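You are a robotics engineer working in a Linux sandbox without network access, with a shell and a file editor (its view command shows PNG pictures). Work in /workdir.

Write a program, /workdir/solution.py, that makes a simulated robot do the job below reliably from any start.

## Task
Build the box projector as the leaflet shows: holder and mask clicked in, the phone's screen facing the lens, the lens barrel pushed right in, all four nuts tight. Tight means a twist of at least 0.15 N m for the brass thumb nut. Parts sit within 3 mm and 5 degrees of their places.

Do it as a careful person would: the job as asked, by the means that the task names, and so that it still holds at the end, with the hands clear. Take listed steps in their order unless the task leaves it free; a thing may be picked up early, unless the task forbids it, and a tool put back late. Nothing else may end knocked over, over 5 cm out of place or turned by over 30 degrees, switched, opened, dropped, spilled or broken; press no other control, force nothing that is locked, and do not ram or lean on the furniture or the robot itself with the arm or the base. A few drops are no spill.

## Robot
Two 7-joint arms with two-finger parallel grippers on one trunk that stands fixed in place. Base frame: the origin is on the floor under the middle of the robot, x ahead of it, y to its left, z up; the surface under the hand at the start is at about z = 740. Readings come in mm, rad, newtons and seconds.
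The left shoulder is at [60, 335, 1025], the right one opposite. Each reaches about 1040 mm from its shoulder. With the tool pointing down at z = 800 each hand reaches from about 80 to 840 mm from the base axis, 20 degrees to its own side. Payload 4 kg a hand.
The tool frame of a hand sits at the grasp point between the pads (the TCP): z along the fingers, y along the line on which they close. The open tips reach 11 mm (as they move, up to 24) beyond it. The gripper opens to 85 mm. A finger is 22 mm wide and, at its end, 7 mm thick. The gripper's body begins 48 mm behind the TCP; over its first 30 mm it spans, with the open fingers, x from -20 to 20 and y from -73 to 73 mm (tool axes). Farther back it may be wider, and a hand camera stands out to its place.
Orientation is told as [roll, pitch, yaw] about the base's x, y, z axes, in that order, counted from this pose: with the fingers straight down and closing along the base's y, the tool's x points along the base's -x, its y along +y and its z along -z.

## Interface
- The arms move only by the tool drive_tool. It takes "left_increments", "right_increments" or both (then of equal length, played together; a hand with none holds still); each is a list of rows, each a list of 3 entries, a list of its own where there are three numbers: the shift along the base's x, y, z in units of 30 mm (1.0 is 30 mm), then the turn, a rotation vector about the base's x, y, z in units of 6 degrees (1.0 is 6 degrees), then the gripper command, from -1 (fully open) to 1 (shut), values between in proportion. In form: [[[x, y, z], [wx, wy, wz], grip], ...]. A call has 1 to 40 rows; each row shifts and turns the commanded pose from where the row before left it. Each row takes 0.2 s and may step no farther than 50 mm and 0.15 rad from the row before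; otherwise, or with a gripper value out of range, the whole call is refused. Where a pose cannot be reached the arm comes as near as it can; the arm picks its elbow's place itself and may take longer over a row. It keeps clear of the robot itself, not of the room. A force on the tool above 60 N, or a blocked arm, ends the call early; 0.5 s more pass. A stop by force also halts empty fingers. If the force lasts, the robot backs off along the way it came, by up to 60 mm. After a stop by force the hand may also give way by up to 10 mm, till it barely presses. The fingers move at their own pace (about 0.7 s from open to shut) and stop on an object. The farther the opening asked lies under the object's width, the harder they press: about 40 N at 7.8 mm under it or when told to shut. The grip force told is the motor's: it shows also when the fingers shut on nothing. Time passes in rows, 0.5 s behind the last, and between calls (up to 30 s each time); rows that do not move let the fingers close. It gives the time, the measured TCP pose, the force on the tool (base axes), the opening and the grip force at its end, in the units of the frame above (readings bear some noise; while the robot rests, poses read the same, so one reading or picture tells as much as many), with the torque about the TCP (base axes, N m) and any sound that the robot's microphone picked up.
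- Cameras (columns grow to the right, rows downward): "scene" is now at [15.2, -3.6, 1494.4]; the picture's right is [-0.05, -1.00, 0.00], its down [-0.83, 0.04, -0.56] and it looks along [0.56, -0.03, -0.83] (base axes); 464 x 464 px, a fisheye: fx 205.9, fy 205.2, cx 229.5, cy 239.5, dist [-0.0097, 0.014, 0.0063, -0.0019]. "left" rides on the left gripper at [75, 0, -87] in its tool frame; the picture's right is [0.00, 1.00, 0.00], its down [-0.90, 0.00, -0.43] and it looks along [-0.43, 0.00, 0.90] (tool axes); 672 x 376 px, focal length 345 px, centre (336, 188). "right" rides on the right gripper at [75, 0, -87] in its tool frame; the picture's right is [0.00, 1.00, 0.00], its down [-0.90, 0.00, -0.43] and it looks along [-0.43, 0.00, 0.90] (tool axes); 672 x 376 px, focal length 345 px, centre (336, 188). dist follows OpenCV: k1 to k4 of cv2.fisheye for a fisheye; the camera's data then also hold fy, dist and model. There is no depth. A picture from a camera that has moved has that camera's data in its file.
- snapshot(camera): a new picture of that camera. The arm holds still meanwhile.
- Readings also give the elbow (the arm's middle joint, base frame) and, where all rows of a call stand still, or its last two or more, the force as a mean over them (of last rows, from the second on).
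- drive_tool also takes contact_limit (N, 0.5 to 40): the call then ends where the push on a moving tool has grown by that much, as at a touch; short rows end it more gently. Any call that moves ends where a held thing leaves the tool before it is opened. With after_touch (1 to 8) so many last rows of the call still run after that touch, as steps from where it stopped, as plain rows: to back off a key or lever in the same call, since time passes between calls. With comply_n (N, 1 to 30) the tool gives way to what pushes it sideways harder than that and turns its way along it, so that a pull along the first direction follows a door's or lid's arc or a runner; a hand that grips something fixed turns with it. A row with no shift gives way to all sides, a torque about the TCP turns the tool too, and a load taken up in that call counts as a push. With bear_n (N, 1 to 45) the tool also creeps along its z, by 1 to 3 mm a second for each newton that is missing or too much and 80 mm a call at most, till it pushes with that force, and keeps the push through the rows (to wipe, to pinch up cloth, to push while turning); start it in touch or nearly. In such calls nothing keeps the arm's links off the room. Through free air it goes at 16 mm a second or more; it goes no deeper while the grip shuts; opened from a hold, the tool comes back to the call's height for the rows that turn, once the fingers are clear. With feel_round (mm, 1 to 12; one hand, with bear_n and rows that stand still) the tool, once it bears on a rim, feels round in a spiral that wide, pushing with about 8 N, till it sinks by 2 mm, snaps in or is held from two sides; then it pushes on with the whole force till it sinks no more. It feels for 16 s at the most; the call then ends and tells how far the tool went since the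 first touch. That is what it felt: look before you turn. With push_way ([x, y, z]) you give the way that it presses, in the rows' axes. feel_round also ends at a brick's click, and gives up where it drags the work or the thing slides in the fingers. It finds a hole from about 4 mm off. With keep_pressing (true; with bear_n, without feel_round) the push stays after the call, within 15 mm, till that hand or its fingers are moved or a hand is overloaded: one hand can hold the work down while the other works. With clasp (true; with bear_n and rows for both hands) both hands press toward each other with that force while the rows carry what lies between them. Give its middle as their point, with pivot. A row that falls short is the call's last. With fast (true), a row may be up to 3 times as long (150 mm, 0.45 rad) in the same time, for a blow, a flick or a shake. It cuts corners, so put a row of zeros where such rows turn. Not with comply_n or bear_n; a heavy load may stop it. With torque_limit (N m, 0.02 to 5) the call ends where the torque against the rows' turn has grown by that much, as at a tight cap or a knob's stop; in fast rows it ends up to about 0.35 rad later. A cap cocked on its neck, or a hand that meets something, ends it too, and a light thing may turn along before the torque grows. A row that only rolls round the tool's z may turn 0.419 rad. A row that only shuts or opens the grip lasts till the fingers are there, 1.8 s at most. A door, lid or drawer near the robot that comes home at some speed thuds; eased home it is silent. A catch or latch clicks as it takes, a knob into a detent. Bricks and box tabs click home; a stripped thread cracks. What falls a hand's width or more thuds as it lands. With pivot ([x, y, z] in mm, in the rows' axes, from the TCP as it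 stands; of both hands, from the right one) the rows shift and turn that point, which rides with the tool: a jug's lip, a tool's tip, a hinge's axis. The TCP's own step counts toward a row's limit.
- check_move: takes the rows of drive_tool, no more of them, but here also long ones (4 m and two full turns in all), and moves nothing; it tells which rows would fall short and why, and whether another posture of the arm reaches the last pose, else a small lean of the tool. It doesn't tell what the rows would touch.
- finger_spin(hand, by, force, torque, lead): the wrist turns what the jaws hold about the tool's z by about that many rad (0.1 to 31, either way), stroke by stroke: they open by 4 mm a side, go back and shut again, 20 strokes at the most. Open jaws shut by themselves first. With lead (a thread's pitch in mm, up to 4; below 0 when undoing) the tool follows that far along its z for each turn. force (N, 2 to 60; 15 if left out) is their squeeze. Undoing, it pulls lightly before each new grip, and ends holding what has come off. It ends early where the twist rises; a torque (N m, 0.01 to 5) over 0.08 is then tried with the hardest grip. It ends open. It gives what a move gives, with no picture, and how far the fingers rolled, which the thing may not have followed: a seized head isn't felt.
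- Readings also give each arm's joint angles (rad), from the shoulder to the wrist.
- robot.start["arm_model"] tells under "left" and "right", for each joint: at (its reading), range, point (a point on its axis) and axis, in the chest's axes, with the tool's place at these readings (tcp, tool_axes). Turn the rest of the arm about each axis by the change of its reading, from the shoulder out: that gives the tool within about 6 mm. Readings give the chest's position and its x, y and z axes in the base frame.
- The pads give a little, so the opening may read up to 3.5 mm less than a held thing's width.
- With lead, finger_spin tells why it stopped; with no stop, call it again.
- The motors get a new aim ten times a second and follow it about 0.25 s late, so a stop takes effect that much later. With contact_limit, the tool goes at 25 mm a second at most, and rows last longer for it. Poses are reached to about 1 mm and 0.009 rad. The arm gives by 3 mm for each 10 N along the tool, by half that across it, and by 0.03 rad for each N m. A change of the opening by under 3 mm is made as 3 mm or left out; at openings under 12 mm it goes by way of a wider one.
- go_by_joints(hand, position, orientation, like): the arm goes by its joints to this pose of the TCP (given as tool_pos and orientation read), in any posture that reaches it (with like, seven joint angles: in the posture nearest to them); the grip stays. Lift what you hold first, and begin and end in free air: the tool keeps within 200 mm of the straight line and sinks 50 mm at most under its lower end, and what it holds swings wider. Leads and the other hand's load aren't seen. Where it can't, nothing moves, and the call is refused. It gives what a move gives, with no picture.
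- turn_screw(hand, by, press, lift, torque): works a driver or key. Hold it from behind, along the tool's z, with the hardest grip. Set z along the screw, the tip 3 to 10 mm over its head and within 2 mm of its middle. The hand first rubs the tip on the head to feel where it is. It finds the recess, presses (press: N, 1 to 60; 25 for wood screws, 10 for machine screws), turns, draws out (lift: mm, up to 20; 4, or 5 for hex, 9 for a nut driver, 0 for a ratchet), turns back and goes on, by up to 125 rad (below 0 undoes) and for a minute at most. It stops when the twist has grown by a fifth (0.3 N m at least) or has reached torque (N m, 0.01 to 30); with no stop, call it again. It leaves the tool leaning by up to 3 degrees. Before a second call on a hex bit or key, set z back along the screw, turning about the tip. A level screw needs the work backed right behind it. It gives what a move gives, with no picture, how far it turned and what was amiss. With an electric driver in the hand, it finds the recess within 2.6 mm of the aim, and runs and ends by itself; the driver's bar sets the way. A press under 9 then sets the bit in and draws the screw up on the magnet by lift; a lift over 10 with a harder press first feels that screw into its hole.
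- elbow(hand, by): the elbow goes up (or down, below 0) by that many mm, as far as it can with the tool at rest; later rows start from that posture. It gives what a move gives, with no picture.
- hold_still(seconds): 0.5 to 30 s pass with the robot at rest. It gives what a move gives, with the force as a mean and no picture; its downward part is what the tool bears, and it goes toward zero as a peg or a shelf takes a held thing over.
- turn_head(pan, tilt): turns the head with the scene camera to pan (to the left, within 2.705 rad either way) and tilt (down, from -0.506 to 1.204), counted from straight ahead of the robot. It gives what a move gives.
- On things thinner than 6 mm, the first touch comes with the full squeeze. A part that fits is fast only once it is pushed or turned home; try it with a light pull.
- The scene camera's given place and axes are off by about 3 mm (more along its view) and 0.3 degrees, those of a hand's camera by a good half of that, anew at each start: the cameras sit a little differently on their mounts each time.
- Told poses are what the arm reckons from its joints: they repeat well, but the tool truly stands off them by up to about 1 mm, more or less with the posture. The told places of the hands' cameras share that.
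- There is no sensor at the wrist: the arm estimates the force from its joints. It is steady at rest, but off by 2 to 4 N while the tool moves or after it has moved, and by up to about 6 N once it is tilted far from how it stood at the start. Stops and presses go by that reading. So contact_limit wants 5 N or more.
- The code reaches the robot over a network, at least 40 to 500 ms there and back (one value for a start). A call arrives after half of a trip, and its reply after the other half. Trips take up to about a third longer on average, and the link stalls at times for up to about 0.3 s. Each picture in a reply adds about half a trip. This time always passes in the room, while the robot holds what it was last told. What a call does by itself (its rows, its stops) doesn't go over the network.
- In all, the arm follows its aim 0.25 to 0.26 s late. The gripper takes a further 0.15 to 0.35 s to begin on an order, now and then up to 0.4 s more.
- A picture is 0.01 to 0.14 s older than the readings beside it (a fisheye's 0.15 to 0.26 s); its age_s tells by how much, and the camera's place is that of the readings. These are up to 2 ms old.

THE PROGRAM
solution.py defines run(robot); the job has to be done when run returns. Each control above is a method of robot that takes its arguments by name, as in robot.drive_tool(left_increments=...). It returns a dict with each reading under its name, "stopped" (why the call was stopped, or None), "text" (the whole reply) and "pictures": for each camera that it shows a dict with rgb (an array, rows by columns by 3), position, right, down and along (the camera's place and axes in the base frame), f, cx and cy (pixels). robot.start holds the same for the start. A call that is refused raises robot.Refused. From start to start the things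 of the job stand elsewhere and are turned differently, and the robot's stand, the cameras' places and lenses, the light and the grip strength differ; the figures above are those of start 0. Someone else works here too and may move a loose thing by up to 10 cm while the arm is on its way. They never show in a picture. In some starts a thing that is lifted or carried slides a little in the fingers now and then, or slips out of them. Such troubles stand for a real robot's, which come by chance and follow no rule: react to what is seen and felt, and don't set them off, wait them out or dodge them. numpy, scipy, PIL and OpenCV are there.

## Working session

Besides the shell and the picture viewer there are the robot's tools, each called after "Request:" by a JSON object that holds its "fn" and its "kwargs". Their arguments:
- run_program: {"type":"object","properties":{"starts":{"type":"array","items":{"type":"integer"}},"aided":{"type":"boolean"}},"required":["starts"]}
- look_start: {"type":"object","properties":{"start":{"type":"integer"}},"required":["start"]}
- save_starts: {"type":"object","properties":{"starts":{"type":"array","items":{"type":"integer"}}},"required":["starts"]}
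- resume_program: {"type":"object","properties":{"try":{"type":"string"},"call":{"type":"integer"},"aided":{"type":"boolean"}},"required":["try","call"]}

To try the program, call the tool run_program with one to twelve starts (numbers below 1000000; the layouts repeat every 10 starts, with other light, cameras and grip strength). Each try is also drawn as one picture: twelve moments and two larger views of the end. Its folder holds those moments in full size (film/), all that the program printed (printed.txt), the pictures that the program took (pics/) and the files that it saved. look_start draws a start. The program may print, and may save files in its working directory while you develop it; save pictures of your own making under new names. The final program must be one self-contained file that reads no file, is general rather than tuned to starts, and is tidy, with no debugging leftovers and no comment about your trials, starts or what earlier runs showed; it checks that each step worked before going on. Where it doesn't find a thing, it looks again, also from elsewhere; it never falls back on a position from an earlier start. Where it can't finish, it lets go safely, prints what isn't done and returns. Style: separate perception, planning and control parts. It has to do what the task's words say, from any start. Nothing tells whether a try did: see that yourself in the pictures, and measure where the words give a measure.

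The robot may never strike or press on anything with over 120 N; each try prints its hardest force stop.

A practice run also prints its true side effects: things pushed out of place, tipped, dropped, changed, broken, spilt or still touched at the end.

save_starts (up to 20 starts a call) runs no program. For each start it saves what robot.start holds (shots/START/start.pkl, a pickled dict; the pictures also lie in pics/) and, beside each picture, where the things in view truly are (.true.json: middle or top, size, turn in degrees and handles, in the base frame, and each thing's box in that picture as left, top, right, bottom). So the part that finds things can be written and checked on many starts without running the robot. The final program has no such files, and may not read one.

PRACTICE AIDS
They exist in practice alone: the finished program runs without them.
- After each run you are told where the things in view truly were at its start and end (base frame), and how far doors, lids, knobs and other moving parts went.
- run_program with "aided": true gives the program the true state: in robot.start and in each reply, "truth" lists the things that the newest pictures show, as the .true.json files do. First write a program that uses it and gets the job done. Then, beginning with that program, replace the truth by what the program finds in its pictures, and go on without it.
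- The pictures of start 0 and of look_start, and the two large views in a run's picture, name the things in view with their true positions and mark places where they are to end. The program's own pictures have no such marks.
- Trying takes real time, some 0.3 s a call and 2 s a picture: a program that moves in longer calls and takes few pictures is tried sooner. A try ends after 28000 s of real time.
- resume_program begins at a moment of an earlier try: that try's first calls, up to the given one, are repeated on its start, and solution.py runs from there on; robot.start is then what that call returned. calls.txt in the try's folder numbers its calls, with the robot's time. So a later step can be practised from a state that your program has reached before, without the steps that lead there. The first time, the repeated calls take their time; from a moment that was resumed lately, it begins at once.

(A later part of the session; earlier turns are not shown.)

```bash
cd /workdir/dev; cat s6_job.py
```

```text
@dataclass(eq=False)
class Part:
    kind: Kind
    pose: np.ndarray
    seated: bool = False

    @property
    def solid(self):
        return Solid(self.kind.shape.boxes, self.pose)


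class Workplace:
    """The two arms, what they know of the table, and how they look it over."""

    BASE_HEIGHT = 761.0
    TABLE = box((-620, 620), (-380, 215), 0)

    def __init__(self, robot):
        self.link = Link(robot)
        self.arms = self.left, self.right = [Arm(self.link, side) for side in ("left", "right")]
        self.fixtures = fixtures()
        self.parts = []
        for arm in self.arms:
            arm.joints.partner = [Solid(hand_boxes(FULL_OPENING), self.waiting_pose(self.other(arm)))]

    def other(self, arm):
        return self.right if arm is self.left else self.left

    def waiting_pose(self, arm):
        """Off to the arm's own side, with the camera on the box."""
        return viewpoint(60 * Z, 390, heading_of((-330 if arm is self.left else 330, -110)), -38)

    def solids(self, without=None):
        return [*self.fixtures, *(part.solid for part in self.parts if part is not without)]

    def travel(self, arm, poses, load=(), without=None):
        """Through free air, high enough to pass over things that are not known yet."""
        other = self.other(arm)
        unknown = Solid([box(3000, 3000, (TABLE_TOP, 75))], np.eye(4))
        arm.travel(poses, [arm.hand, *load], [*self.solids(without), unknown, Solid(other.hand.boxes, other.tool)])

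    def rise(self, arm):
        """Takes an empty hand out to free air."""
        if arm.hand.corners(arm.tool)[:, 2].min() < SAFE_HEIGHT - 5:
            way = empty_way(arm.joints, arm.tool, round(arm.opening), self.solids())[1]
            if not way:
                clear = shifted(arm.tool, -30 * arm.tool[:3, 2])
                way = [arm.tool, clear, shifted(clear, max(SAFE_HEIGHT - arm.hand.corners(clear)[:, 2].min(), 0) * Z)]
            arm.drive(way[1:], 12)

    def park(self, arm):
        if apart(arm.tool, self.waiting_pose(arm))[0] > 10:
            self.rise(arm)
            arm.jaws(FULL_OPENING)
            self.travel(arm, [self.waiting_pose(arm)])

    def tour(self, arm, poses):
        """Views from those of the poses that the arm can get to."""
        self.park(self.other(arm))
        self.rise(arm)
        if arm.opening < FULL_OPENING - 3:
            arm.jaws(FULL_OPENING)
        views = []
        for pose in poses:
            try:
                self.travel(arm, [pose])
            except Trouble as trouble:
                note("view skipped", pose[:3, 3], trouble)  #DEV
                continue
            views.append(arm.look())
        return views

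    def base_sightings(self):
        for arm in self.arms:
            yield arm.look()
        for arm, x, y in ((self.left, 560, 100), (self.left, 420, 250), (self.right, 560, -150), (self.right, 420, -300)):
            arm.travel([viewpoint((x, y, self.BASE_HEIGHT), 430, 180, 0)], [], [])
            yield arm.look()

    def get_bearings(self):
        """Finds the base plate, and measures each arm and its camera against it. Returns the views taken."""
        sightings = (find_base(view, self.BASE_HEIGHT) for view in self.base_sightings())
        base = next((pose for pose in sightings if pose is not None), None)
        if base is None:
            raise Trouble("the base plate is not found")
        for arm in self.arms:
            arm.joints.frame = pose_of(base[:3, 3], turn(Z, heading_of(base[:3, 0])))
        taken = []
        for arm, flank in ((self.left, 0), (self.right, 180)):
            stations = ((300, 270, 0), (280, flank, 25), (290, 90, 45), (260, 90, 15), (300, 270, 15))
            views = self.tour(arm, [viewpoint(np.zeros(3), *station) for station in stations])
            arm.mount, plate = calibrate(views)
            note("calibrated", arm.side, difference(arm.mount, arm.told_mount), difference(plate, np.eye(4)))  #DEV
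            arm.joints.frame = arm.joints.frame @ plate
            for view in views:
                view.mount, view.tool = arm.mount, inverse(plate) @ view.tool
            arm.wood = wood_colour(views)
            for view in views:
                view.wood = arm.wood
            taken += views
        return taken

    def anchor(self, arm, view, screens):
        """Takes the arm's small errors in this posture, and any shift of the base plate, out of its frame."""
        fit = refine(BASE, np.eye(4), [view], (1.5, 1.5, 0.7, 0.05, 0.05, 0.2), screens, spans=(5, 3, 2, 2))
        note("  anchor", arm.side, difference(fit.pose, np.eye(4)), "q %.2f" % fit.quality, fit.count)  #DEV
        if fit.quality > 0.5 and fit.count > 20:
            view.tool = inverse(fit.pose) @ view.tool
            arm.joints.frame = arm.joints.frame @ fit.pose

    def look_at_box(self, arm, part, hold=None):
        """Views of a part at the box from the working hand and from the waiting one, and what may hide it."""
        other = self.other(arm)
        views = [arm.look(), other.look()]
        if hold is not None:
            part.pose = arm.tool @ inverse(hold)
        screens = self.solids(part)
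        self.anchor(arm, views[0], [*screens, part.solid])
        self.anchor(other, views[1], [*screens, part.solid, Solid(arm.hand.boxes, arm.tool)])
        views[1].blocked.append(Solid(arm.hand.boxes, arm.tool))
        return views, screens

    def missing(self, kind):
        return kind.count - sum(part.kind is kind for part in self.parts)

    def rounds(self, near):
        """Ever wider rounds of views, each with the area to be searched."""
        def overhead(arm, places):
            return self.tour(arm, [viewpoint((x, y, 0), 350, 90, 25) for x, y in places])

        if near is not None:
            x, y = np.clip(near[:2], (-400, -200), (400, 60))
            arm = self.left if x < 0 else self.right
            views = overhead(arm, [(x - 90, y - 70), (x + 90, y - 70), (x + 90, y + 30), (x - 90, y + 30)])
            views += self.tour(arm, [viewpoint((x, y, 0), 320, 270, 0)])
            yield views, box(around(x, 480), (y - 240, min(y + 240, self.TABLE[1, 1])), 0)
        views = overhead(self.right, [(150, 100), (350, 100), (350, -100), (150, -130)])
        views += overhead(self.left, [(-120, 90), (-260, 60), (-400, 90), (-420, -130), (-270, -170), (-120, -130)])
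        yield views, self.TABLE
        views = overhead(self.left, [(0, -40), (0, -240), (-250, -260), (-500, -220), (-520, 0), (-330, -30)])
        views += overhead(self.right, [(250, -250), (480, -220), (500, 20), (250, 0)])
        yield views, self.TABLE

    def take_inventory(self, views, area, leans=(0,)):
        """Drops loose parts that are no longer where they were, and looks for the missing ones."""
        for part in [part for part in self.parts if not part.seated]:
            fit = find_again(part.kind, part.pose, views, self.solids(part))
            if fit.count > 150 and fit.quality < 0.3:
                note("gone", part.kind.name, part.pose[:3, 3], fit.quality, fit.count)  #DEV
                self.parts.remove(part)
        for kind in KINDS:
            for rack in kind.racks if self.missing(kind) else ():
                others = [Solid(k.shape.boxes, pose) for k in KINDS for pose in k.racks if pose is not rack and self.missing(k)]
                fits = [settle(kind, pose, views, self.solids() + others) for pose in (rack, turned(rack, turn(Z, 180)))]
                fit = max(fits, key=lambda fit: fit.quality + 0.1 * (fit is fits[0]))
                note("rack", kind.name, [round(f.quality, 2) for f in fits], fit.count, difference(fit.pose, rack))  #DEV
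                if fit.quality > 0.35 and all(apart(part.pose, rack)[0] > 10 for part in self.parts) and self.missing(kind):
                    self.parts.append(Part(kind, fit.pose))
        for kind in KINDS:
            self.parts += [Part(kind, pose) for pose in detect(kind, self.missing(kind), views, self.solids(), area, leans)]

    def survey(self, near=None, views=()):
        """Looks for the missing parts, first near a place if one is given."""
        views = list(views)
        for more, area in self.rounds(near):
            views += more
            for leans in ((0,), (20, 45)):
                self.take_inventory(views, area, leans)
                if not any(map(self.missing, KINDS)):
                    return
        raise Trouble("not found: " + ", ".join(kind.name for kind in KINDS if self.missing(kind)))


class Handling:
    """One part in one hand, from the grasp to the release."""

    TRIALS = np.array([(0, 0), (0, 0), (1.3, 0), (-1.3, 0), (0, 1.3), (0, -1.3), (1.5, 1.5), (-1.5, -1.5), (1.5, -1.5), (-1.5, 1.5)])

    def __init__(self, workplace, part, carry):
        self.workplace, self.part, self.kind = workplace, part, part.kind
        self.arm = next(arm for arm in workplace.arms if arm.joints is carry.arm)
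        self.grasp, self.pick, self.place, self.seat = carry.grasp, carry.pick, carry.place, carry.seat
        self.hold = carry.grasp.hold
        self.held = False

    @property
    def pose(self):
        return self.arm.tool @ inverse(self.hold)

    @property
    def height(self):
        """How far the part is from home, along the way in."""
        return (self.pose - self.place.pose)[:3, 3] @ self.seat.way

    def tool_at(self, height, offset=(0, 0)):
        way = self.seat.way
        return shifted(self.place.pose, height * way + offset[0] * np.cross(Y, way) + offset[1] * Y) @ self.hold

    def check_grip(self):
        if not self.arm.holds(self.grasp.width):
            raise Trouble(f"the {self.kind.name} is not in the fingers")

    def take(self):
        """Looks at the part twice on the way down, grasps it and lifts it into free air."""
        workplace, arm, part, pick = self.workplace, self.arm, self.part, self.pick
        workplace.park(workplace.other(arm))
        workplace.rise(arm)
        arm.jaws(pick.opening)
        workplace.travel(arm, pick.empty[::-1] + pick.laden[1:])
        tool, clear, _ = pick.empty
        planned, correction, views = part.pose, np.eye(4), []
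        for share in (1.0, 0.4):
            if not arm.drive([correction @ shifted(tool, share * (clear - tool)[:3, 3])], 12, contact_limit=10):
                raise Trouble(f"the hand met something over the {self.kind.name}")
            views.append(arm.look())
            fit = find_again(self.kind, part.pose, views, workplace.solids(part))
            note("approach", self.kind.name, difference(fit.pose, planned), "q %.2f" % fit.quality, fit.count, truth_error(self.kind, fit.pose, arm))  #DEV
            if fit.quality < 0.4 and (fit.count > 40 or share < 1):
                workplace.parts.remove(part)
                raise Trouble(f"the {self.kind.name} is no longer in its place")
            part.pose, correction = fit.pose, fit.pose @ inverse(planned)
            if apart(fit.pose, planned)[0] > 6 or apart(fit.pose, planned)[1] > 6:
                raise Trouble(f"the {self.kind.name} lies otherwise than it seemed")
        arm.aim = arm.told
        if not arm.feel(correction @ tool):
            raise Trouble(f"the hand met something at the {self.kind.name}")
        arm.jaws(0)
        self.held = True
        self.check_grip()
        self.hold = inverse(correction @ pick.pose) @ arm.tool
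        if not arm.drive([correction @ pick.laden[1]], 8, contact_limit=20):
            raise Trouble(f"the {self.kind.name} does not come free")
        arm.move(correction @ pick.laden[2])
        self.check_grip()

    def bring(self):
        """Carries the part to the free air over its seat."""
        load = [Solid(self.kind.shape.boxes, inverse(self.hold))]
        self.workplace.travel(self.arm, self.place.laden[::-1] + self.place.empty[1:], load, self.part)
        self.check_grip()

    def sight(self):
        """Measures how the part sits in the hand."""
        self.check_grip()
        views, screens = self.workplace.look_at_box(self.arm, self.part, self.hold)
        fit = find_in_hand(self.kind, self.pose, self.arm.tool, views, screens)
        note("sight", self.kind.name, "slid", difference(fit.pose, self.pose), "off", difference(fit.pose, self.place.pose), "q %.2f" % fit.quality, fit.count, truth_error(self.kind, fit.pose, self.arm))  #DEV
        if fit.quality < 0.35:
            raise Trouble(f"the {self.kind.name} is not seen in the hand")
        self.part.pose, self.hold = fit.pose, inverse(fit.pose) @ self.arm.tool

    def in_line(self):
        change = difference(self.pose, self.place.pose)
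        return np.linalg.norm(np.cross(change[:3], self.seat.way)) < 3.2 and np.linalg.norm(change[3:]) < 3

    def line_up(self, offset):
        """Brings the part just over the mouth of its seat."""
        for height in (self.seat.depth + 12, self.seat.depth + 4):
            self.sight()
            self.arm.aim = self.arm.told
            self.arm.feel(self.tool_at(height, offset), 10)
        self.sight()
        self.arm.aim = self.arm.told
        self.arm.move(self.tool_at(self.seat.depth + 2, offset), step=5)

    def slide(self, height, offset, limit, step):
        self.arm.feel(self.tool_at(height, offset), limit, step)
        note("  slide to", height, "at", difference(self.pose, self.place.pose), "F", self.arm.read("contact_force"))  #DEV
        self.check_grip()
        return self.height < height + 2.2

    def push_home(self, offset):
        """Pushes with the seat's force, and again beside and harder while the part stands proud."""
        seat, link = self.seat, self.workplace.link
        clicks = link.clicks
        for trial, beside in enumerate(self.TRIALS[1:6]):
            force = seat.force * (1.3 if trial else 1.0)
            self.slide(seat.thread - 3 - 0.6 * force, offset + 0.6 * beside, force, 1.5)
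            self.arm.aim = self.arm.told
            self.sight()
            if link.clicks > clicks:
                return True
            if self.in_line() and self.height < seat.thread + 1.6 and (trial > 0 or not seat.clicks):
                return True
            if not self.in_line():
                break
            self.arm.feel(self.tool_at(self.height + 2), 10)
        return False

    def insert(self):
        depth = self.seat.depth
        for offset in self.TRIALS:
            self.line_up(offset)
            entered = self.seat.thread > 0 or self.slide(max(depth - 5, 3.5), offset, 10, 1.5)
            if entered and depth > 20:
                self.sight()
                entered = self.in_line() and self.height < depth - 2 and self.slide(7, offset, 10, 5)
            if entered and self.push_home(offset):
                return
            if not self.arm.feel(shifted(self.arm.tool, max(depth + 12 - self.height, 6) * self.seat.way), 15):
                raise Trouble(f"the {self.kind.name} is stuck")
        raise Trouble(f"the {self.kind.name} does not go in")

    def set_down(self):
        self.arm.feel(self.tool_at(10), 10)
        self.arm.feel(self.tool_at(-8), 6, 1.5)
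        if self.height > 4:
            raise Trouble(f"the {self.kind.name} met something on its way down")

    def tighten(self):
        """Spins a nut down until it twice withstands the torque, the second time without turning."""
        arm, was_tight = self.arm, False
        self.held = False
        for _ in range(8):
            rolled, tight = arm.spin(0.3)
            views, screens = self.workplace.look_at_box(arm, self.part)
            fit = locate(self.kind.shape, self.part.pose, views[:1], (2, 2, 3, 1, 1, 0.1), screens, reach=4)
            change = difference(fit.pose, self.place.pose)
            note("spun", rolled, tight, change, "q %.2f" % fit.quality, "tool", arm.tool[:3, 3], truth_error(self.kind, fit.pose, arm))  #DEV
            if fit.quality < 0.35 or np.linalg.norm(change[:2]) > 3.5:
                raise Trouble("the nut is off its rod")
            self.part.pose = shifted(self.place.pose, np.clip(change[2], 0, self.seat.thread) * Z)
            if tight and was_tight and rolled < 1.5:
                return
            was_tight = tight
            upright = tool_axes(heading_of(-arm.tool[:3, 0]), 0)
            arm.aim = arm.told
            arm.move(pose_of((self.part.pose @ self.grasp.hold)[:3, 3], upright), step=5)
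        raise Trouble("the nut does not get tight")

    def release(self):
        """Opens, and draws the hand back to where it can see the part."""
        arm = self.arm
        if self.held:
            self.part.pose = self.pose
            arm.jaws(self.place.opening)
            self.held = False
        tool, clear, _ = self.place.empty
        arm.move(shifted(arm.tool, (clear - tool)[:3, 3]), step=12)

    def is_home(self):
        views, screens = self.workplace.look_at_box(self.arm, self.part)
        fit = locate(self.kind.shape, self.place.pose, views, (1.5, 1.5, 1.5, 1.5, 1.5, 1.5), screens, reach=4)
        shift, angle = apart(fit.pose, self.place.pose)
        note("HOME", self.kind.name, difference(fit.pose, self.place.pose), "q %.2f" % fit.quality, fit.count, truth_error(self.kind, self.place.pose, self.arm))  #DEV
        self.part.pose = fit.pose
        return fit.quality > 0.3 and shift < 3 and angle < 4.5

    def put_back(self):
        """After a trouble: returns a part that is still in the hand to where it was taken from."""
        arm = self.arm
        load = Solid(self.kind.shape.boxes, inverse(self.hold))
        if apart(self.pose, self.pick.pose)[0] > 10:
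            if self.seat.way @ Z < 0.5 and self.height < self.seat.depth + 10:
                arm.feel(shifted(arm.tool, (self.seat.depth + 14 - self.height) * self.seat.way), 15)
            arm.feel(shifted(arm.tool, max(SAFE_HEIGHT - load.corners(arm.tool)[:, 2].min(), 0) * Z), 20)
            self.place, self.seat = self.pick, Seat(self.kind, self.pick.pose)
            self.bring()
            self.set_down()
        self.place = self.pick
        self.release()


class Builder:
    """Goes through the leaflet, and deals with what goes wrong."""

    ATTEMPTS = 9

    def __init__(self, robot):
        self.workplace = Workplace(robot)
        self.left_to_do = leaflet_steps()

    def choose(self, seat):
        """A loose part for the seat, and the first carry on its way there."""
        workplace = self.workplace
        arms = [arm.joints for arm in workplace.arms]
        loose = [part for part in workplace.parts if part.kind is seat.kind and not part.seated]
        options = [(part, best_carry(arms, part.pose, seat, workplace.solids(part))) for part in loose]
        options = [option for option in options if option[1] is not None]
        if options:
            return min(options, key=lambda option: option[1].cost)
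        for part in loose:
            carry = plan_carry(arms, part.pose, seat, workplace.solids(part))
            if carry is not None:
                return part, carry
        for part in loose:
            workplace.parts.remove(part)
        raise Trouble(f"no way to bring a {seat.kind.name} to its place")

    def carry_out(self, handling, seat):
        part = handling.part
        handling.take()
        handling.bring()
        if handling.seat is not seat:
            handling.set_down()
            handling.release()
            return False
        handling.arm.feel(handling.place.laden[1], 10)
        handling.insert()
        if seat.thread:
            handling.tighten()
        handling.release()
        part.seated = handling.is_home()
        return part.seated

    def recover(self, handling):
        """Frees the hand safely. Returns the place near which the part is to be looked for."""
        arm, part, parts = handling.arm, handling.part, self.workplace.parts
        arm.wait()
        arm.aim = arm.told
        if handling.held and arm.holds(handling.grasp.width):
            handling.put_back()
        elif handling.held:
            parts.remove(part)
            part.pose = handling.pose
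            arm.jaws(max(handling.pick.opening, arm.opening + 8))
        self.workplace.rise(arm)
        return part.pose[:3, 3]

    def fill(self, seat):
        near = None
        for _ in range(self.ATTEMPTS):
            handling = None
            try:
                if self.workplace.missing(seat.kind):
                    self.workplace.survey(near)
                handling = Handling(self.workplace, *self.choose(seat))
                note("CARRY", seat.kind.name, handling.arm.side, handling.part.pose[:3, 3], "->", handling.seat.pose[:3, 3])  #DEV
                if self.carry_out(handling, seat):
                    return
            except Trouble as trouble:
                note("TROUBLE", trouble)  #DEV
                print(f"Trying again: {trouble}.")
                near = self.recover(handling) if handling else None
        raise Trouble(f"the {seat.kind.name} could not be fitted")

    def build(self):
        self.workplace.survey(views=self.workplace.get_bearings())
        while self.left_to_do:
            self.fill(self.left_to_do[0])
            self.left_to_do.pop(0)

    def clear_hands(self):
        for arm in self.workplace.arms:
            try:
                self.workplace.park(arm)
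            except Trouble as trouble:
                print(f"The {arm.side} hand stays where it is: {trouble}.")


def run(robot):
    builder = Builder(robot)
    try:
        builder.build()
        print("The projector is built.")
    except Trouble as trouble:
        print(f"Stopped: {trouble}. Not done: {', '.join(seat.kind.name for seat in builder.left_to_do)}.")
    builder.clear_hands()
    note("END real", time.time() - DEV["t0"])  #DEV
```

```bash
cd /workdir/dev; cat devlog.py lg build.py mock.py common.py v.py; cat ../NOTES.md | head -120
```

```text
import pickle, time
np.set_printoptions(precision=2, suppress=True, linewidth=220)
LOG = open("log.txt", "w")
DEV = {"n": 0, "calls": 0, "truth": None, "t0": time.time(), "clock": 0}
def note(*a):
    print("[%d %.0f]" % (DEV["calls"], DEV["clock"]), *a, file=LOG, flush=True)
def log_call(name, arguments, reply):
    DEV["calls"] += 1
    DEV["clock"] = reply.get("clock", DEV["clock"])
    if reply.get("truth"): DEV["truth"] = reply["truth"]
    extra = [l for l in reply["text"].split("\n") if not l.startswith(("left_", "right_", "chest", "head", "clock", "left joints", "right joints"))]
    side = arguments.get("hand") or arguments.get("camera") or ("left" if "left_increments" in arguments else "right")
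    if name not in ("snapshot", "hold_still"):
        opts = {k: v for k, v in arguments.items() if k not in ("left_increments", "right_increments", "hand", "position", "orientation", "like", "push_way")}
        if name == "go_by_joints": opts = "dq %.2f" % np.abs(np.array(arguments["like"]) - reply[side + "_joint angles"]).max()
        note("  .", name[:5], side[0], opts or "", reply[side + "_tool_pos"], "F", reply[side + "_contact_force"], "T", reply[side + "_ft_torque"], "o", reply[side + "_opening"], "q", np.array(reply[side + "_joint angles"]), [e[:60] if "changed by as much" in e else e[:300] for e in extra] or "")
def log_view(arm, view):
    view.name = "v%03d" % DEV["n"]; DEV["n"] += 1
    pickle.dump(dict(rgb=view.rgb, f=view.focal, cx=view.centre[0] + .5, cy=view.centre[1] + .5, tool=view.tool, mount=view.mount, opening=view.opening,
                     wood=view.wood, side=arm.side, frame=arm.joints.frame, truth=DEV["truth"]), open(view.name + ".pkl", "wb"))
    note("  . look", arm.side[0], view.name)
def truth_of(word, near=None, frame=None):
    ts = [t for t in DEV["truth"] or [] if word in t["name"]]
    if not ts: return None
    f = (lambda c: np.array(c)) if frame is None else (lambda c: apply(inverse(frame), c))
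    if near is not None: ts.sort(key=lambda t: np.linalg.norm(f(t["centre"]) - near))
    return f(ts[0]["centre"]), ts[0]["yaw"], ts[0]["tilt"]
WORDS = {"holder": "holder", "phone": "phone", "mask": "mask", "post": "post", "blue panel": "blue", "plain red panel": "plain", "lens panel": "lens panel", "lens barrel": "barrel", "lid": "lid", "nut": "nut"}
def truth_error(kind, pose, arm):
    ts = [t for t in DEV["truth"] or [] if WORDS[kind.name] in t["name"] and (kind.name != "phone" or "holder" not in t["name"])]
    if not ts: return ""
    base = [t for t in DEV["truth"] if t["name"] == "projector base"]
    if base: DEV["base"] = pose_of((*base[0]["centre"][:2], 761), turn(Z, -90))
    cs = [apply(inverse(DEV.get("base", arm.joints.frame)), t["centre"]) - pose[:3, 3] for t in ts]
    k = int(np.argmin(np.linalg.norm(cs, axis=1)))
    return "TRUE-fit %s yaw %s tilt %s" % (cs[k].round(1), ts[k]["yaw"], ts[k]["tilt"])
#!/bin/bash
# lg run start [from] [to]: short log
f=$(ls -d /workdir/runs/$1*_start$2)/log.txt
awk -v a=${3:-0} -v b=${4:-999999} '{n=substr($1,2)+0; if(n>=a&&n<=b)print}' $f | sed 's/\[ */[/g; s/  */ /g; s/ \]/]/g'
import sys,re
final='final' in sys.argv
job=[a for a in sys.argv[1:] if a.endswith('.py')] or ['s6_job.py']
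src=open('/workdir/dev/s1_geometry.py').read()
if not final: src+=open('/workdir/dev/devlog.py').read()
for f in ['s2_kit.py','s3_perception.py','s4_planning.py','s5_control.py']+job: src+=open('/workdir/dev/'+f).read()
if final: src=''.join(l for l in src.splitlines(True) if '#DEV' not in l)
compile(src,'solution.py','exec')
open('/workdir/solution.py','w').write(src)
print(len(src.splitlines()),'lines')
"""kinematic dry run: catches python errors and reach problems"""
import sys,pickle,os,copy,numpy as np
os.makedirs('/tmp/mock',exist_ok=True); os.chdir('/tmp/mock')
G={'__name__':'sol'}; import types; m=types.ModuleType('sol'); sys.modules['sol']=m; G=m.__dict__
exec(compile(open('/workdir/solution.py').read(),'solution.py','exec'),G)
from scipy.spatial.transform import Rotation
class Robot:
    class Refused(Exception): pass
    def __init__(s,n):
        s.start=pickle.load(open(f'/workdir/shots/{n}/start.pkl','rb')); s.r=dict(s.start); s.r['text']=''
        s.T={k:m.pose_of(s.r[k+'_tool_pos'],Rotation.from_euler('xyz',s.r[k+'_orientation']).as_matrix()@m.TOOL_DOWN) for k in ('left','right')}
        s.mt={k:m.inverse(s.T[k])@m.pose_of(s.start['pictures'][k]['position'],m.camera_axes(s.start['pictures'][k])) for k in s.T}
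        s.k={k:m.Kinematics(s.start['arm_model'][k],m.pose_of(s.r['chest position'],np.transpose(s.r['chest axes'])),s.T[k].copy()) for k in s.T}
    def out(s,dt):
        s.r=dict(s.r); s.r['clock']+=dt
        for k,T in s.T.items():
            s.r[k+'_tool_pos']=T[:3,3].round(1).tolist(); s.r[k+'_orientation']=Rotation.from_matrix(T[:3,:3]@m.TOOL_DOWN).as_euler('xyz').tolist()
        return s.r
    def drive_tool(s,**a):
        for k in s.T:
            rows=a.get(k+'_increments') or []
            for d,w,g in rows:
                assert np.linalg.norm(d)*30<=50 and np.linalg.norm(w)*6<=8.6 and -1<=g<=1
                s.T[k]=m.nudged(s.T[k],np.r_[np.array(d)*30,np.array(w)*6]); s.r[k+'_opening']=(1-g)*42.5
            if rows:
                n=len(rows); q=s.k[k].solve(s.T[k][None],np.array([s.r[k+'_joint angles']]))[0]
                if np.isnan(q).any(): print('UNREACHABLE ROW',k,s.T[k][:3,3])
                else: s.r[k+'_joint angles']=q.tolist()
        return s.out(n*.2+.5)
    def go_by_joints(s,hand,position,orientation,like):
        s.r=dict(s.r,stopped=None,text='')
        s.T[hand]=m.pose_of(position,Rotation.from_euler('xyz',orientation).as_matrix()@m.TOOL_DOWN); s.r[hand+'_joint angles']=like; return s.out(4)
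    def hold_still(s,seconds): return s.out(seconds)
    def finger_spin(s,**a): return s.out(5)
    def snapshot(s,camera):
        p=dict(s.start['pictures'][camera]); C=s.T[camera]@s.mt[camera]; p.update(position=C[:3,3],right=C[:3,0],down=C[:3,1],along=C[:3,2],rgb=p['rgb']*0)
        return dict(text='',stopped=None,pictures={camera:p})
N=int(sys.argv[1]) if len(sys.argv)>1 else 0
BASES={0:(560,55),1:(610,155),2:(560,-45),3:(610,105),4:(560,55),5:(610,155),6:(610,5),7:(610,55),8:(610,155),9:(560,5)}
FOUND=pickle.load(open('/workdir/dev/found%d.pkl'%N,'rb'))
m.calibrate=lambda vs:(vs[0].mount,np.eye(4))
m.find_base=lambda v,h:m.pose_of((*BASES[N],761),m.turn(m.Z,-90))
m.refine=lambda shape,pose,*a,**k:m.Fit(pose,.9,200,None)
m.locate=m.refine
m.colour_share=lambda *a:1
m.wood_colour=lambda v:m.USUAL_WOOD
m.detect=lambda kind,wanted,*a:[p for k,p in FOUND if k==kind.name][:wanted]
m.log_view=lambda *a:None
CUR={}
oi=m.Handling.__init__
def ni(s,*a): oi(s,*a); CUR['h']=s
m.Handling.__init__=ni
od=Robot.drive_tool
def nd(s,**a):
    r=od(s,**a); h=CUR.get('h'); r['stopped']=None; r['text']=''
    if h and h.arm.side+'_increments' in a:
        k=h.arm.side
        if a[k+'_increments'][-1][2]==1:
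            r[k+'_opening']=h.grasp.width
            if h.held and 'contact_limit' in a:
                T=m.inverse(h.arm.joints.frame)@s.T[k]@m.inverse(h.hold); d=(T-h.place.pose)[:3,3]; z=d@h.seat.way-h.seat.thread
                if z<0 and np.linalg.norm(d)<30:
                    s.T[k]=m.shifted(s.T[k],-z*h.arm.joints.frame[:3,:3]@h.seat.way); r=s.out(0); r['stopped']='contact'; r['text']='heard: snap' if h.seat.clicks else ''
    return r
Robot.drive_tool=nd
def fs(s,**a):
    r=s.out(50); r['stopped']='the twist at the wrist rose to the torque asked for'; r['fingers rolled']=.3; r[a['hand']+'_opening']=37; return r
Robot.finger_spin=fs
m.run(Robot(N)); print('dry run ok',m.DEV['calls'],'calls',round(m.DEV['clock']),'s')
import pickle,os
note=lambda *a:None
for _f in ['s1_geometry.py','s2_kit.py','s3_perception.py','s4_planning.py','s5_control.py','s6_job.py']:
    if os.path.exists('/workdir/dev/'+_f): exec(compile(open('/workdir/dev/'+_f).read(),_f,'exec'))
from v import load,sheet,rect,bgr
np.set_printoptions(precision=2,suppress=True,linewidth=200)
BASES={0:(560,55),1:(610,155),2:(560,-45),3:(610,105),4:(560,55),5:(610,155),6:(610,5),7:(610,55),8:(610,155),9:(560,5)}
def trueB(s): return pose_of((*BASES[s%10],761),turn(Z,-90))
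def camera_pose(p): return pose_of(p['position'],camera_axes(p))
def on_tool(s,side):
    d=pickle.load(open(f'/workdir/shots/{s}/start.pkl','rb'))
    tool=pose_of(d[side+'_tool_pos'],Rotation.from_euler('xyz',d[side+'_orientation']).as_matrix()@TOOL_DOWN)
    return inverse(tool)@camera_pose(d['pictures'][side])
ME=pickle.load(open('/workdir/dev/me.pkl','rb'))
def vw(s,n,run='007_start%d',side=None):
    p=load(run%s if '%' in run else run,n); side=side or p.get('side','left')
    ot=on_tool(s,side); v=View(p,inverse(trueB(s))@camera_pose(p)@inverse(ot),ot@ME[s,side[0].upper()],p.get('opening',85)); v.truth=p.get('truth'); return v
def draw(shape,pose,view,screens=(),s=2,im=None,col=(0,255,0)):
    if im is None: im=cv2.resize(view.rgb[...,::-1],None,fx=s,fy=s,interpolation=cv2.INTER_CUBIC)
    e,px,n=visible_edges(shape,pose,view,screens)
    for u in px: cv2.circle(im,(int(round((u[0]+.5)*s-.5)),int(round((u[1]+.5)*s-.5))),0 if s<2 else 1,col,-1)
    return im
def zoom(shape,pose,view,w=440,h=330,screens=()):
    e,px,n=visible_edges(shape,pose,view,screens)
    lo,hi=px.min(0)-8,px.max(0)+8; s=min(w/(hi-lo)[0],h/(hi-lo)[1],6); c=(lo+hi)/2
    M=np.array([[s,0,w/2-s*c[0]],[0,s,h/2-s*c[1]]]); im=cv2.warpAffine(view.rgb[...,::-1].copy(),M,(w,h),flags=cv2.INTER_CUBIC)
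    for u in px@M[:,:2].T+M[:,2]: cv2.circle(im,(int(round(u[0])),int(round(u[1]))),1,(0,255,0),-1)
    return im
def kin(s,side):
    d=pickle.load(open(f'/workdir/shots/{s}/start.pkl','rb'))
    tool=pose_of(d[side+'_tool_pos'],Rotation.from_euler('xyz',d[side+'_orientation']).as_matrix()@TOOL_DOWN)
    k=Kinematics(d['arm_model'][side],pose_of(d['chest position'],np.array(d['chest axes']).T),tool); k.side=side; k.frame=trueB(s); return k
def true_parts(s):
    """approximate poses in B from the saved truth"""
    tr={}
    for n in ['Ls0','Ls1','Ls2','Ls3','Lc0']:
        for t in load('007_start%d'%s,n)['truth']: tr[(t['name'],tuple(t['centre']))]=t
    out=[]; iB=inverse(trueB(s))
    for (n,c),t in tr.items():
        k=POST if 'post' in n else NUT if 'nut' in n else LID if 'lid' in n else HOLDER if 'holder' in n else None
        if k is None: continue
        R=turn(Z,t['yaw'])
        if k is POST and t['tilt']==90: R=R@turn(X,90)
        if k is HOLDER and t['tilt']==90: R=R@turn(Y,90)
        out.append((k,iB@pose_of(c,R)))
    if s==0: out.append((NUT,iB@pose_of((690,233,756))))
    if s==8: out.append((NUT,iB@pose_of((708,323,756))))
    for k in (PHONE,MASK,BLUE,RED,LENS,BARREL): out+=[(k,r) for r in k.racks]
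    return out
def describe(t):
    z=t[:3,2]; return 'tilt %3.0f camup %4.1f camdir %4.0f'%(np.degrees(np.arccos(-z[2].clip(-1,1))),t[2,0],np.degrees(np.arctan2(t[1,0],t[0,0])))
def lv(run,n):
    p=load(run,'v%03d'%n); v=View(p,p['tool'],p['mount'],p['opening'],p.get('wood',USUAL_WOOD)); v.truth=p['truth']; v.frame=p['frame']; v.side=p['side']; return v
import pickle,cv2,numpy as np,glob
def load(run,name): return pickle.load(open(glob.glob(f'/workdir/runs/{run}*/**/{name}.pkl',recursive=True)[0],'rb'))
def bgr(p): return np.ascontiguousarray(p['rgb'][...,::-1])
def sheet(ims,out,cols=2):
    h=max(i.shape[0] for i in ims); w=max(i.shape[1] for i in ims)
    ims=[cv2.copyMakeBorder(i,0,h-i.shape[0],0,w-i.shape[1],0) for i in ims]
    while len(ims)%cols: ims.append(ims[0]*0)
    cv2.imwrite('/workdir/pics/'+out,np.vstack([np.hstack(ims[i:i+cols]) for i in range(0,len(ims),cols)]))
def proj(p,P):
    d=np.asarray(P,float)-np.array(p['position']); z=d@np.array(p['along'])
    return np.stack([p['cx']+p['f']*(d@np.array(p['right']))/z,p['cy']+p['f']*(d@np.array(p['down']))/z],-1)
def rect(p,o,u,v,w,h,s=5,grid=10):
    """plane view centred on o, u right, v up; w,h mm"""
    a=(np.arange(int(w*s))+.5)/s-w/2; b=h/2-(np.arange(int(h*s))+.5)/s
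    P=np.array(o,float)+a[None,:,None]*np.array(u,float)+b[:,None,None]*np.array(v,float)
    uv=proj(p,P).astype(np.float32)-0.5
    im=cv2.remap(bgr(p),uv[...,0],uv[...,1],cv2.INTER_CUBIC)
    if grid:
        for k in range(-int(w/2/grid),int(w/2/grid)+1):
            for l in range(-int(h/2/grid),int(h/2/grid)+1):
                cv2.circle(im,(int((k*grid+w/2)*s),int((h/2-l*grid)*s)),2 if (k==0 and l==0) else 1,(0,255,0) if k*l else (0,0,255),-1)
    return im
```

```bash
cd /workdir; ls runs | tail; dev/lg 014 101 0 140 | cut -c1-260 | tail -n +40 | head -120
```

```text
009_start0
010_start0
011_start0
012_start0
013_start0
014_start101
014_start102
014_start104
014_start105
014_start108
[50 148] . go_by l dq 0.03 [671.9, 274.9, 1001.5] F [-0.8, 2.2, 0.9] T [-0.23, -0.01, -0.14] o 85.2 q [-0.24 0.55 -0.57 1.46 0.51 0.83 -0.48] 
[52 150] . look l v014
[53 153] . go_by l dq 0.01 [641.7, 415.7, 1000.9] F [-0.2, 0.7, 0.1] T [-0.04, -0.01, 0.11] o 85.2 q [-0.79 0.62 -1.01 1.54 0.71 0.87 -0.37] 
[55 155] . look l v015
[56 158] . go_by l dq 0.00 [672.2, 555.3, 1002.0] F [-0.4, 1.4, -0.6] T [-0.18, -0.1, 0.0] o 85.2 q [-0.92 0.79 -1. 1.27 0.66 0.98 -0.03] 
[58 159] . look l v016
[59 163] . go_by l dq 0.04 [452.2, 575.8, 1001.5] F [-0.1, 2.3, 1.2] T [-0.17, 0.05, 0.01] o 85.2 q [-1.68 0.56 -1.38 1.85 0.52 0.79 0.17] 
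[61 165] . look l v017
[62 169] . go_by l dq 0.02 [412.0, 426.0, 1001.5] F [0.1, 1.6, -1.2] T [-0.06, -0.14, -0.01] o 85.2 q [-1.04 -0.06 -0.58 2.16 -0.35 0.66 0.69] 
[64 171] . look l v018
[65 176] . go_by l dq 0.09 [451.5, 275.2, 1000.9] F [-1.1, 1.3, -0.4] T [-0.17, -0.14, 0.02] o 85.2 q [-0.7 0.03 -0.91 2.1 0.2 0.6 -0.34] 
[67 177] . look l v019
[67 177] rack phone [0.69, np.float64(0.04)] 1215 [-0.03 -0.44 0.04 0.27 0. 0.05]
[67 177] rack mask [0.79, 0.79] 744 [0.05 -0.19 -0.07 0.38 -0.01 0.09]
[67 177] rack blue panel [0.89, 0.89] 424 [0.04 0.09 0.01 0.15 0. -0.01]
[67 177] rack blue panel [0.69, 0.69] 369 [0.08 0.24 -0.01 0.57 -0.01 -0.]
[67 177] rack lens panel [0.78, 0.78] 774 [0.04 -0.2 -0.29 -0.03 0.01 0.23]
[67 177] rack plain red panel [0.74, 0.74] 305 [0.14 0.27 0. -0.14 0.01 -0.01]
[67 177] rack lens barrel [0.7, 0.27] 1349 [-0.16 -0.03 -0.28 0.21 0. -0.15]
[67 177] detected lid [-388.81 64.37 -0.06] [-0. 0. 1.] q 0.80 1530
[67 177] detected holder [-31.04 156.35 4.17] [0. 0. 1.] q 0.74 2351
[67 177] detected nut [-178.1 33.65 -5.22] [0. -0. 1.] q 0.70 1124
[67 177] detected nut [-168.1 97.46 -5.25] [0. -0. 1.] q 0.70 673
[67 177] detected nut [-191.97 -16.28 -5.16] [0. 0. 1.] q 0.68 1050
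[67 177] detected nut [-178.06 -115.17 -13.95] [-0. 0. 1.] q 0.61 665
[67 177] detected post [-330.1 -115.78 18.86] [-0.01 0.01 1.] q 0.76 664
[67 177] detected post [-411.54 -61.31 27.26] [-0. 0.01 1.] q 0.74 584
[67 177] detected post [-448.43 -150.44 18.91] [0.01 -0. 1.] q 0.72 430
[67 177] detected post [-242.98 13.55 27.7] [0.01 0. 1.] q 0.65 1132
[67 177] CARRY holder left [-31.04 156.35 4.17] -> [-62. 0. 7.3]
[68 209] . drive l [451.4, 275.5, 1000.9] F [-1.1, 1.5, -0.4] T [-0.21, -0.13, 0.01] o 50.4 q [-0.7 0.03 -0.91 2.1 0.19 0.6 -0.34] 
[69 214] . go_by l dq 0.00 [736.7, 166.9, 898.6] F [-1.4, 1.1, -0.2] T [-0.08, -0.12, 0.11] o 50.4 q [0.25 1.12 -0.2 0.48 0.31 1.54 -1.52] 
[70 217] . drive l {'contact_limit': 10} [756.5, 162.1, 860.1] F [-1.3, 0.5, 0.2] T [-0.05, -0.25, 0.06] o 50.4 q [0.26 1.24 -0.19 0.33 0.31 1.57 -1.5] 
[72 219] . look l v020
[72 219] approach holder [-0.32 -0.84 0.24 -0.09 -0.07 0.09] q 0.95 208 TRUE-fit [0.2 0.6 -1.2] yaw -23.0 tilt 0
[73 222] . drive l {'contact_limit': 10} [758.1, 168.3, 818.5] F [0.0, 0.8, 0.7] T [-0.1, 0.03, 0.14] o 50.4 q [0.25 1.25 -0.18 0.43 0.3 1.46 -1.51] 
[75 224] . look l v021
[75 224] approach holder [-0.3 -0.76 0.34 -0.14 -0.07 0.08] q 0.94 423 TRUE-fit [0.2 0.5 -1.3] yaw -23.0 tilt 0
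[76 227] . drive l {'contact_limit': 8.0} [759.5, 172.1, 790.9] F [-1.6, 2.0, 1.8] T [-0.22, -0.39, 0.11] o 50.4 q [0.24 1.28 -0.18 0.46 0.3 1.4 -1.52] 
[77 229] . drive l [759.3, 171.7, 790.8] F [-1.7, 1.9, 2.4] T [-0.21, -0.36, 0.11] o 26.0 q [0.24 1.28 -0.18 0.46 0.3 1.4 -1.52] 
[78 231] . drive l {'contact_limit': 20} [759.1, 171.9, 815.2] F [-1.6, 1.2, -1.6] T [-0.14, -0.23, 0.14] o 26.0 q [0.24 1.26 -0.18 0.43 0.3 1.45 -1.51] 
[79 233] . drive l [717.5, 182.2, 901.6] F [-1.8, 0.4, -0.8] T [-0.01, -0.32, -0.08] o 0.0 q [0.23 1.02 -0.18 0.68 0.28 1.45 -1.53] ['stopped in row 5 (left hand): the held thing left the tool; the commanded pose is now the measured one']
[79 233] TROUBLE the arm did not get there
[81 236] . drive l [717.8, 181.9, 902.1] F [-1.0, 0.5, 0.0] T [-0.04, -0.2, -0.07] o 50.4 q [0.23 1.02 -0.18 0.67 0.28 1.45 -1.53] 
[82 238] . drive l [717.9, 181.9, 902.1] F [-0.9, 0.4, -0.1] T [-0.03, -0.19, -0.07] o 85.2 q [0.23 1.02 -0.18 0.67 0.28 1.45 -1.53] 
[83 242] . go_by l dq 0.03 [571.5, 287.2, 1001.3] F [-1.5, 2.0, -1.0] T [-0.18, -0.34, -0.14] o 85.2 q [-0.33 0.31 -0.57 1.79 0.39 0.68 -0.43] 
[85 244] . look l v022
[86 247] . go_by l dq 0.02 [571.6, 106.7, 1001.0] F [0.2, 0.1, -1.4] T [-0.08, 0.0, 0.01] o 85.2 q [0.12 0.45 -0.59 1.61 0.66 0.88 -0.98] 
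[88 249] . look l v023
[89 251] . go_by l dq 0.04 [670.7, 106.9, 1000.7] F [-0.6, 1.2, 0.2] T [-0.17, 0.02, 0.07] o 85.2 q [0.13 0.65 -0.56 1.28 0.65 0.98 -0.81] 
[91 253] . look l v024
[92 256] . go_by l dq 0.02 [671.9, 287.1, 1001.4] F [1.2, 1.6, 0.7] T [-0.34, 0.21, 0.06] o 85.2 q [-0.29 0.55 -0.62 1.46 0.52 0.83 -0.46] 
[94 258] . look l v025
[95 267] . go_by l dq 0.05 [607.3, 196.4, 963.9] F [0.0, 2.4, 1.1] T [-0.39, -0.18, 0.18] o 85.2 q [-0.26 1.01 -1.35 1.15 0.98 1.61 2.31] 
[97 269] . look l v026
[97 269] detected holder [-30.96 116.13 -1.01] [-1. -0. -0.01] q 0.53 1173
[97 269] TROUBLE no way to bring a holder to its place
[98 301] . drive l [607.3, 196.5, 963.9] F [0.4, 2.3, 1.2] T [-0.37, -0.14, 0.16] o 85.2 q [-0.26 1.01 -1.35 1.15 0.98 1.61 2.31] 
[99 312] . go_by l dq 0.05 [534.9, 379.6, 973.5] F [1.8, 2.0, -0.1] T [-0.17, 0.23, -0.19] o 85.2 q [-0.85 0.59 -0.55 1.61 -0.41 1.09 -1.3] 
[100 317] . go_by r dq 0.02 [682.8, 5.8, 998.8] F [-2.7, 0.8, -1.7] T [-0.19, -0.48, -0.03] o 85.2 q [0.36 0.82 -0.58 0.98 0.76 1.17 -0.92] 
[102 319] . look r v027
[103 322] . go_by r dq 0.03 [683.2, -193.8, 998.8] F [-1.9, 2.4, -0.8] T [-0.34, -0.32, -0.21] o 85.2 q [-0.06 0.61 -0.57 1.37 0.61 0.89 -0.66] 
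[105 324] . look r v028
[106 327] . go_by r dq 0.03 [482.6, -194.1, 999.0] F [0.3, 1.6, -0.2] T [-0.23, 0.08, -0.08] o 85.2 q [-0.38 0.24 -0.97 1.97 0.64 0.75 -0.95] 
[108 329] . look r v029
[109 333] . go_by r dq 0.05 [452.2, 4.6, 999.8] F [-0.3, 1.4, -0.3] T [-0.21, -0.23, -0.02] o 85.2 q [0.28 0.52 -0.95 1.66 0.91 1.13 -1.51] 
[111 335] . look r v030
[112 336] . drive r [452.1, 4.7, 999.5] F [-0.2, 1.4, -0.4] T [-0.21, -0.22, -0.03] o 85.2 q [0.28 0.52 -0.95 1.66 0.91 1.13 -1.51] 
[113 342] . go_by r dq 0.03 [536.2, -69.4, 971.5] F [-0.6, 1.6, 4.6] T [-0.59, 0.05, -0.25] o 85.2 q [-0.21 0.5 -0.57 1.78 -0.52 0.61 -1.76] 
[114 345] . go_by l dq 0.01 [671.4, 274.6, 1001.0] F [-0.3, 1.7, -0.1] T [-0.27, -0.08, -0.11] o 85.2 q [-0.25 0.55 -0.59 1.47 0.52 0.82 -0.48] 
[116 347] . look l v031
[117 350] . go_by l dq 0.01 [641.6, 415.4, 1001.1] F [0.2, 1.4, 1.0] T [-0.16, 0.05, -0.05] o 85.2 q [-0.79 0.62 -1.01 1.54 0.7 0.87 -0.36] 
[119 352] . look l v032
[120 355] . go_by l dq 0.01 [672.2, 555.5, 1001.6] F [-0.1, -0.1, -0.9] T [-0.02, -0.15, 0.06] o 85.2 q [-0.92 0.79 -1. 1.26 0.66 0.99 -0.02] 
[122 356] . look l v033
[123 360] . go_by l dq 0.04 [452.3, 576.1, 1001.4] F [-0.2, 1.4, 0.1] T [-0.25, -0.01, 0.05] o 85.2 q [-1.68 0.56 -1.37 1.85 0.51 0.79 0.16] 
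[125 362] . look l v034
[126 366] . go_by l dq 0.02 [412.2, 425.9, 1001.4] F [0.1, 1.6, -0.1] T [-0.3, -0.06, -0.08] o 85.2 q [-1.03 -0.06 -0.58 2.17 -0.36 0.66 0.7] 
[128 368] . look l v035
[129 372] . go_by l dq 0.10 [452.2, 275.6, 1001.0] F [-0.8, 1.6, 0.9] T [-0.23, 0.03, -0.02] o 85.2 q [-0.7 0.03 -0.9 2.1 0.18 0.6 -0.33] 
[131 374] . look l v036
[131 374] detected holder [-31.13 114.95 -4.13] [0.22 -0.01 -0.98] q 0.50 631
[131 374] TROUBLE no way to bring a holder to its place
[132 406] . drive l [452.1, 275.9, 1001.0] F [-0.8, 1.4, 0.9] T [-0.22, 0.06, -0.02] o 85.2 q [-0.7 0.03 -0.9 2.1 0.18 0.6 -0.33] 
[133 410] . go_by l dq 0.01 [535.7, 379.7, 973.9] F [2.6, 1.6, 0.7] T [-0.08, 0.36, -0.08] o 85.2 q [-0.89 0.61 -0.61 1.61 -0.38 1.08 -1.33] 
[134 415] . go_by r dq 0.01 [682.7, 5.4, 999.2] F [-2.5, 0.4, 0.1] T [0.01, -0.27, -0.11] o 85.2 q [0.35 0.82 -0.59 0.98 0.76 1.17 -0.93] 
[136 416] . look r v037
[137 419] . go_by r dq 0.03 [683.3, -194.7, 999.8] F [0.3, 2.4, 0.9] T [-0.21, 0.21, -0.13] o 85.2 q [-0.07 0.61 -0.57 1.37 0.6 0.9 -0.65] 
[139 421] . look r v038
[140 424] . go_by r dq 0.04 [482.4, -195.0, 999.2] F [0.7, 1.2, 0.6] T [-0.09, 0.17, -0.26] o 85.2 q [-0.38 0.24 -0.96 1.97 0.62 0.74 -0.93] 
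```

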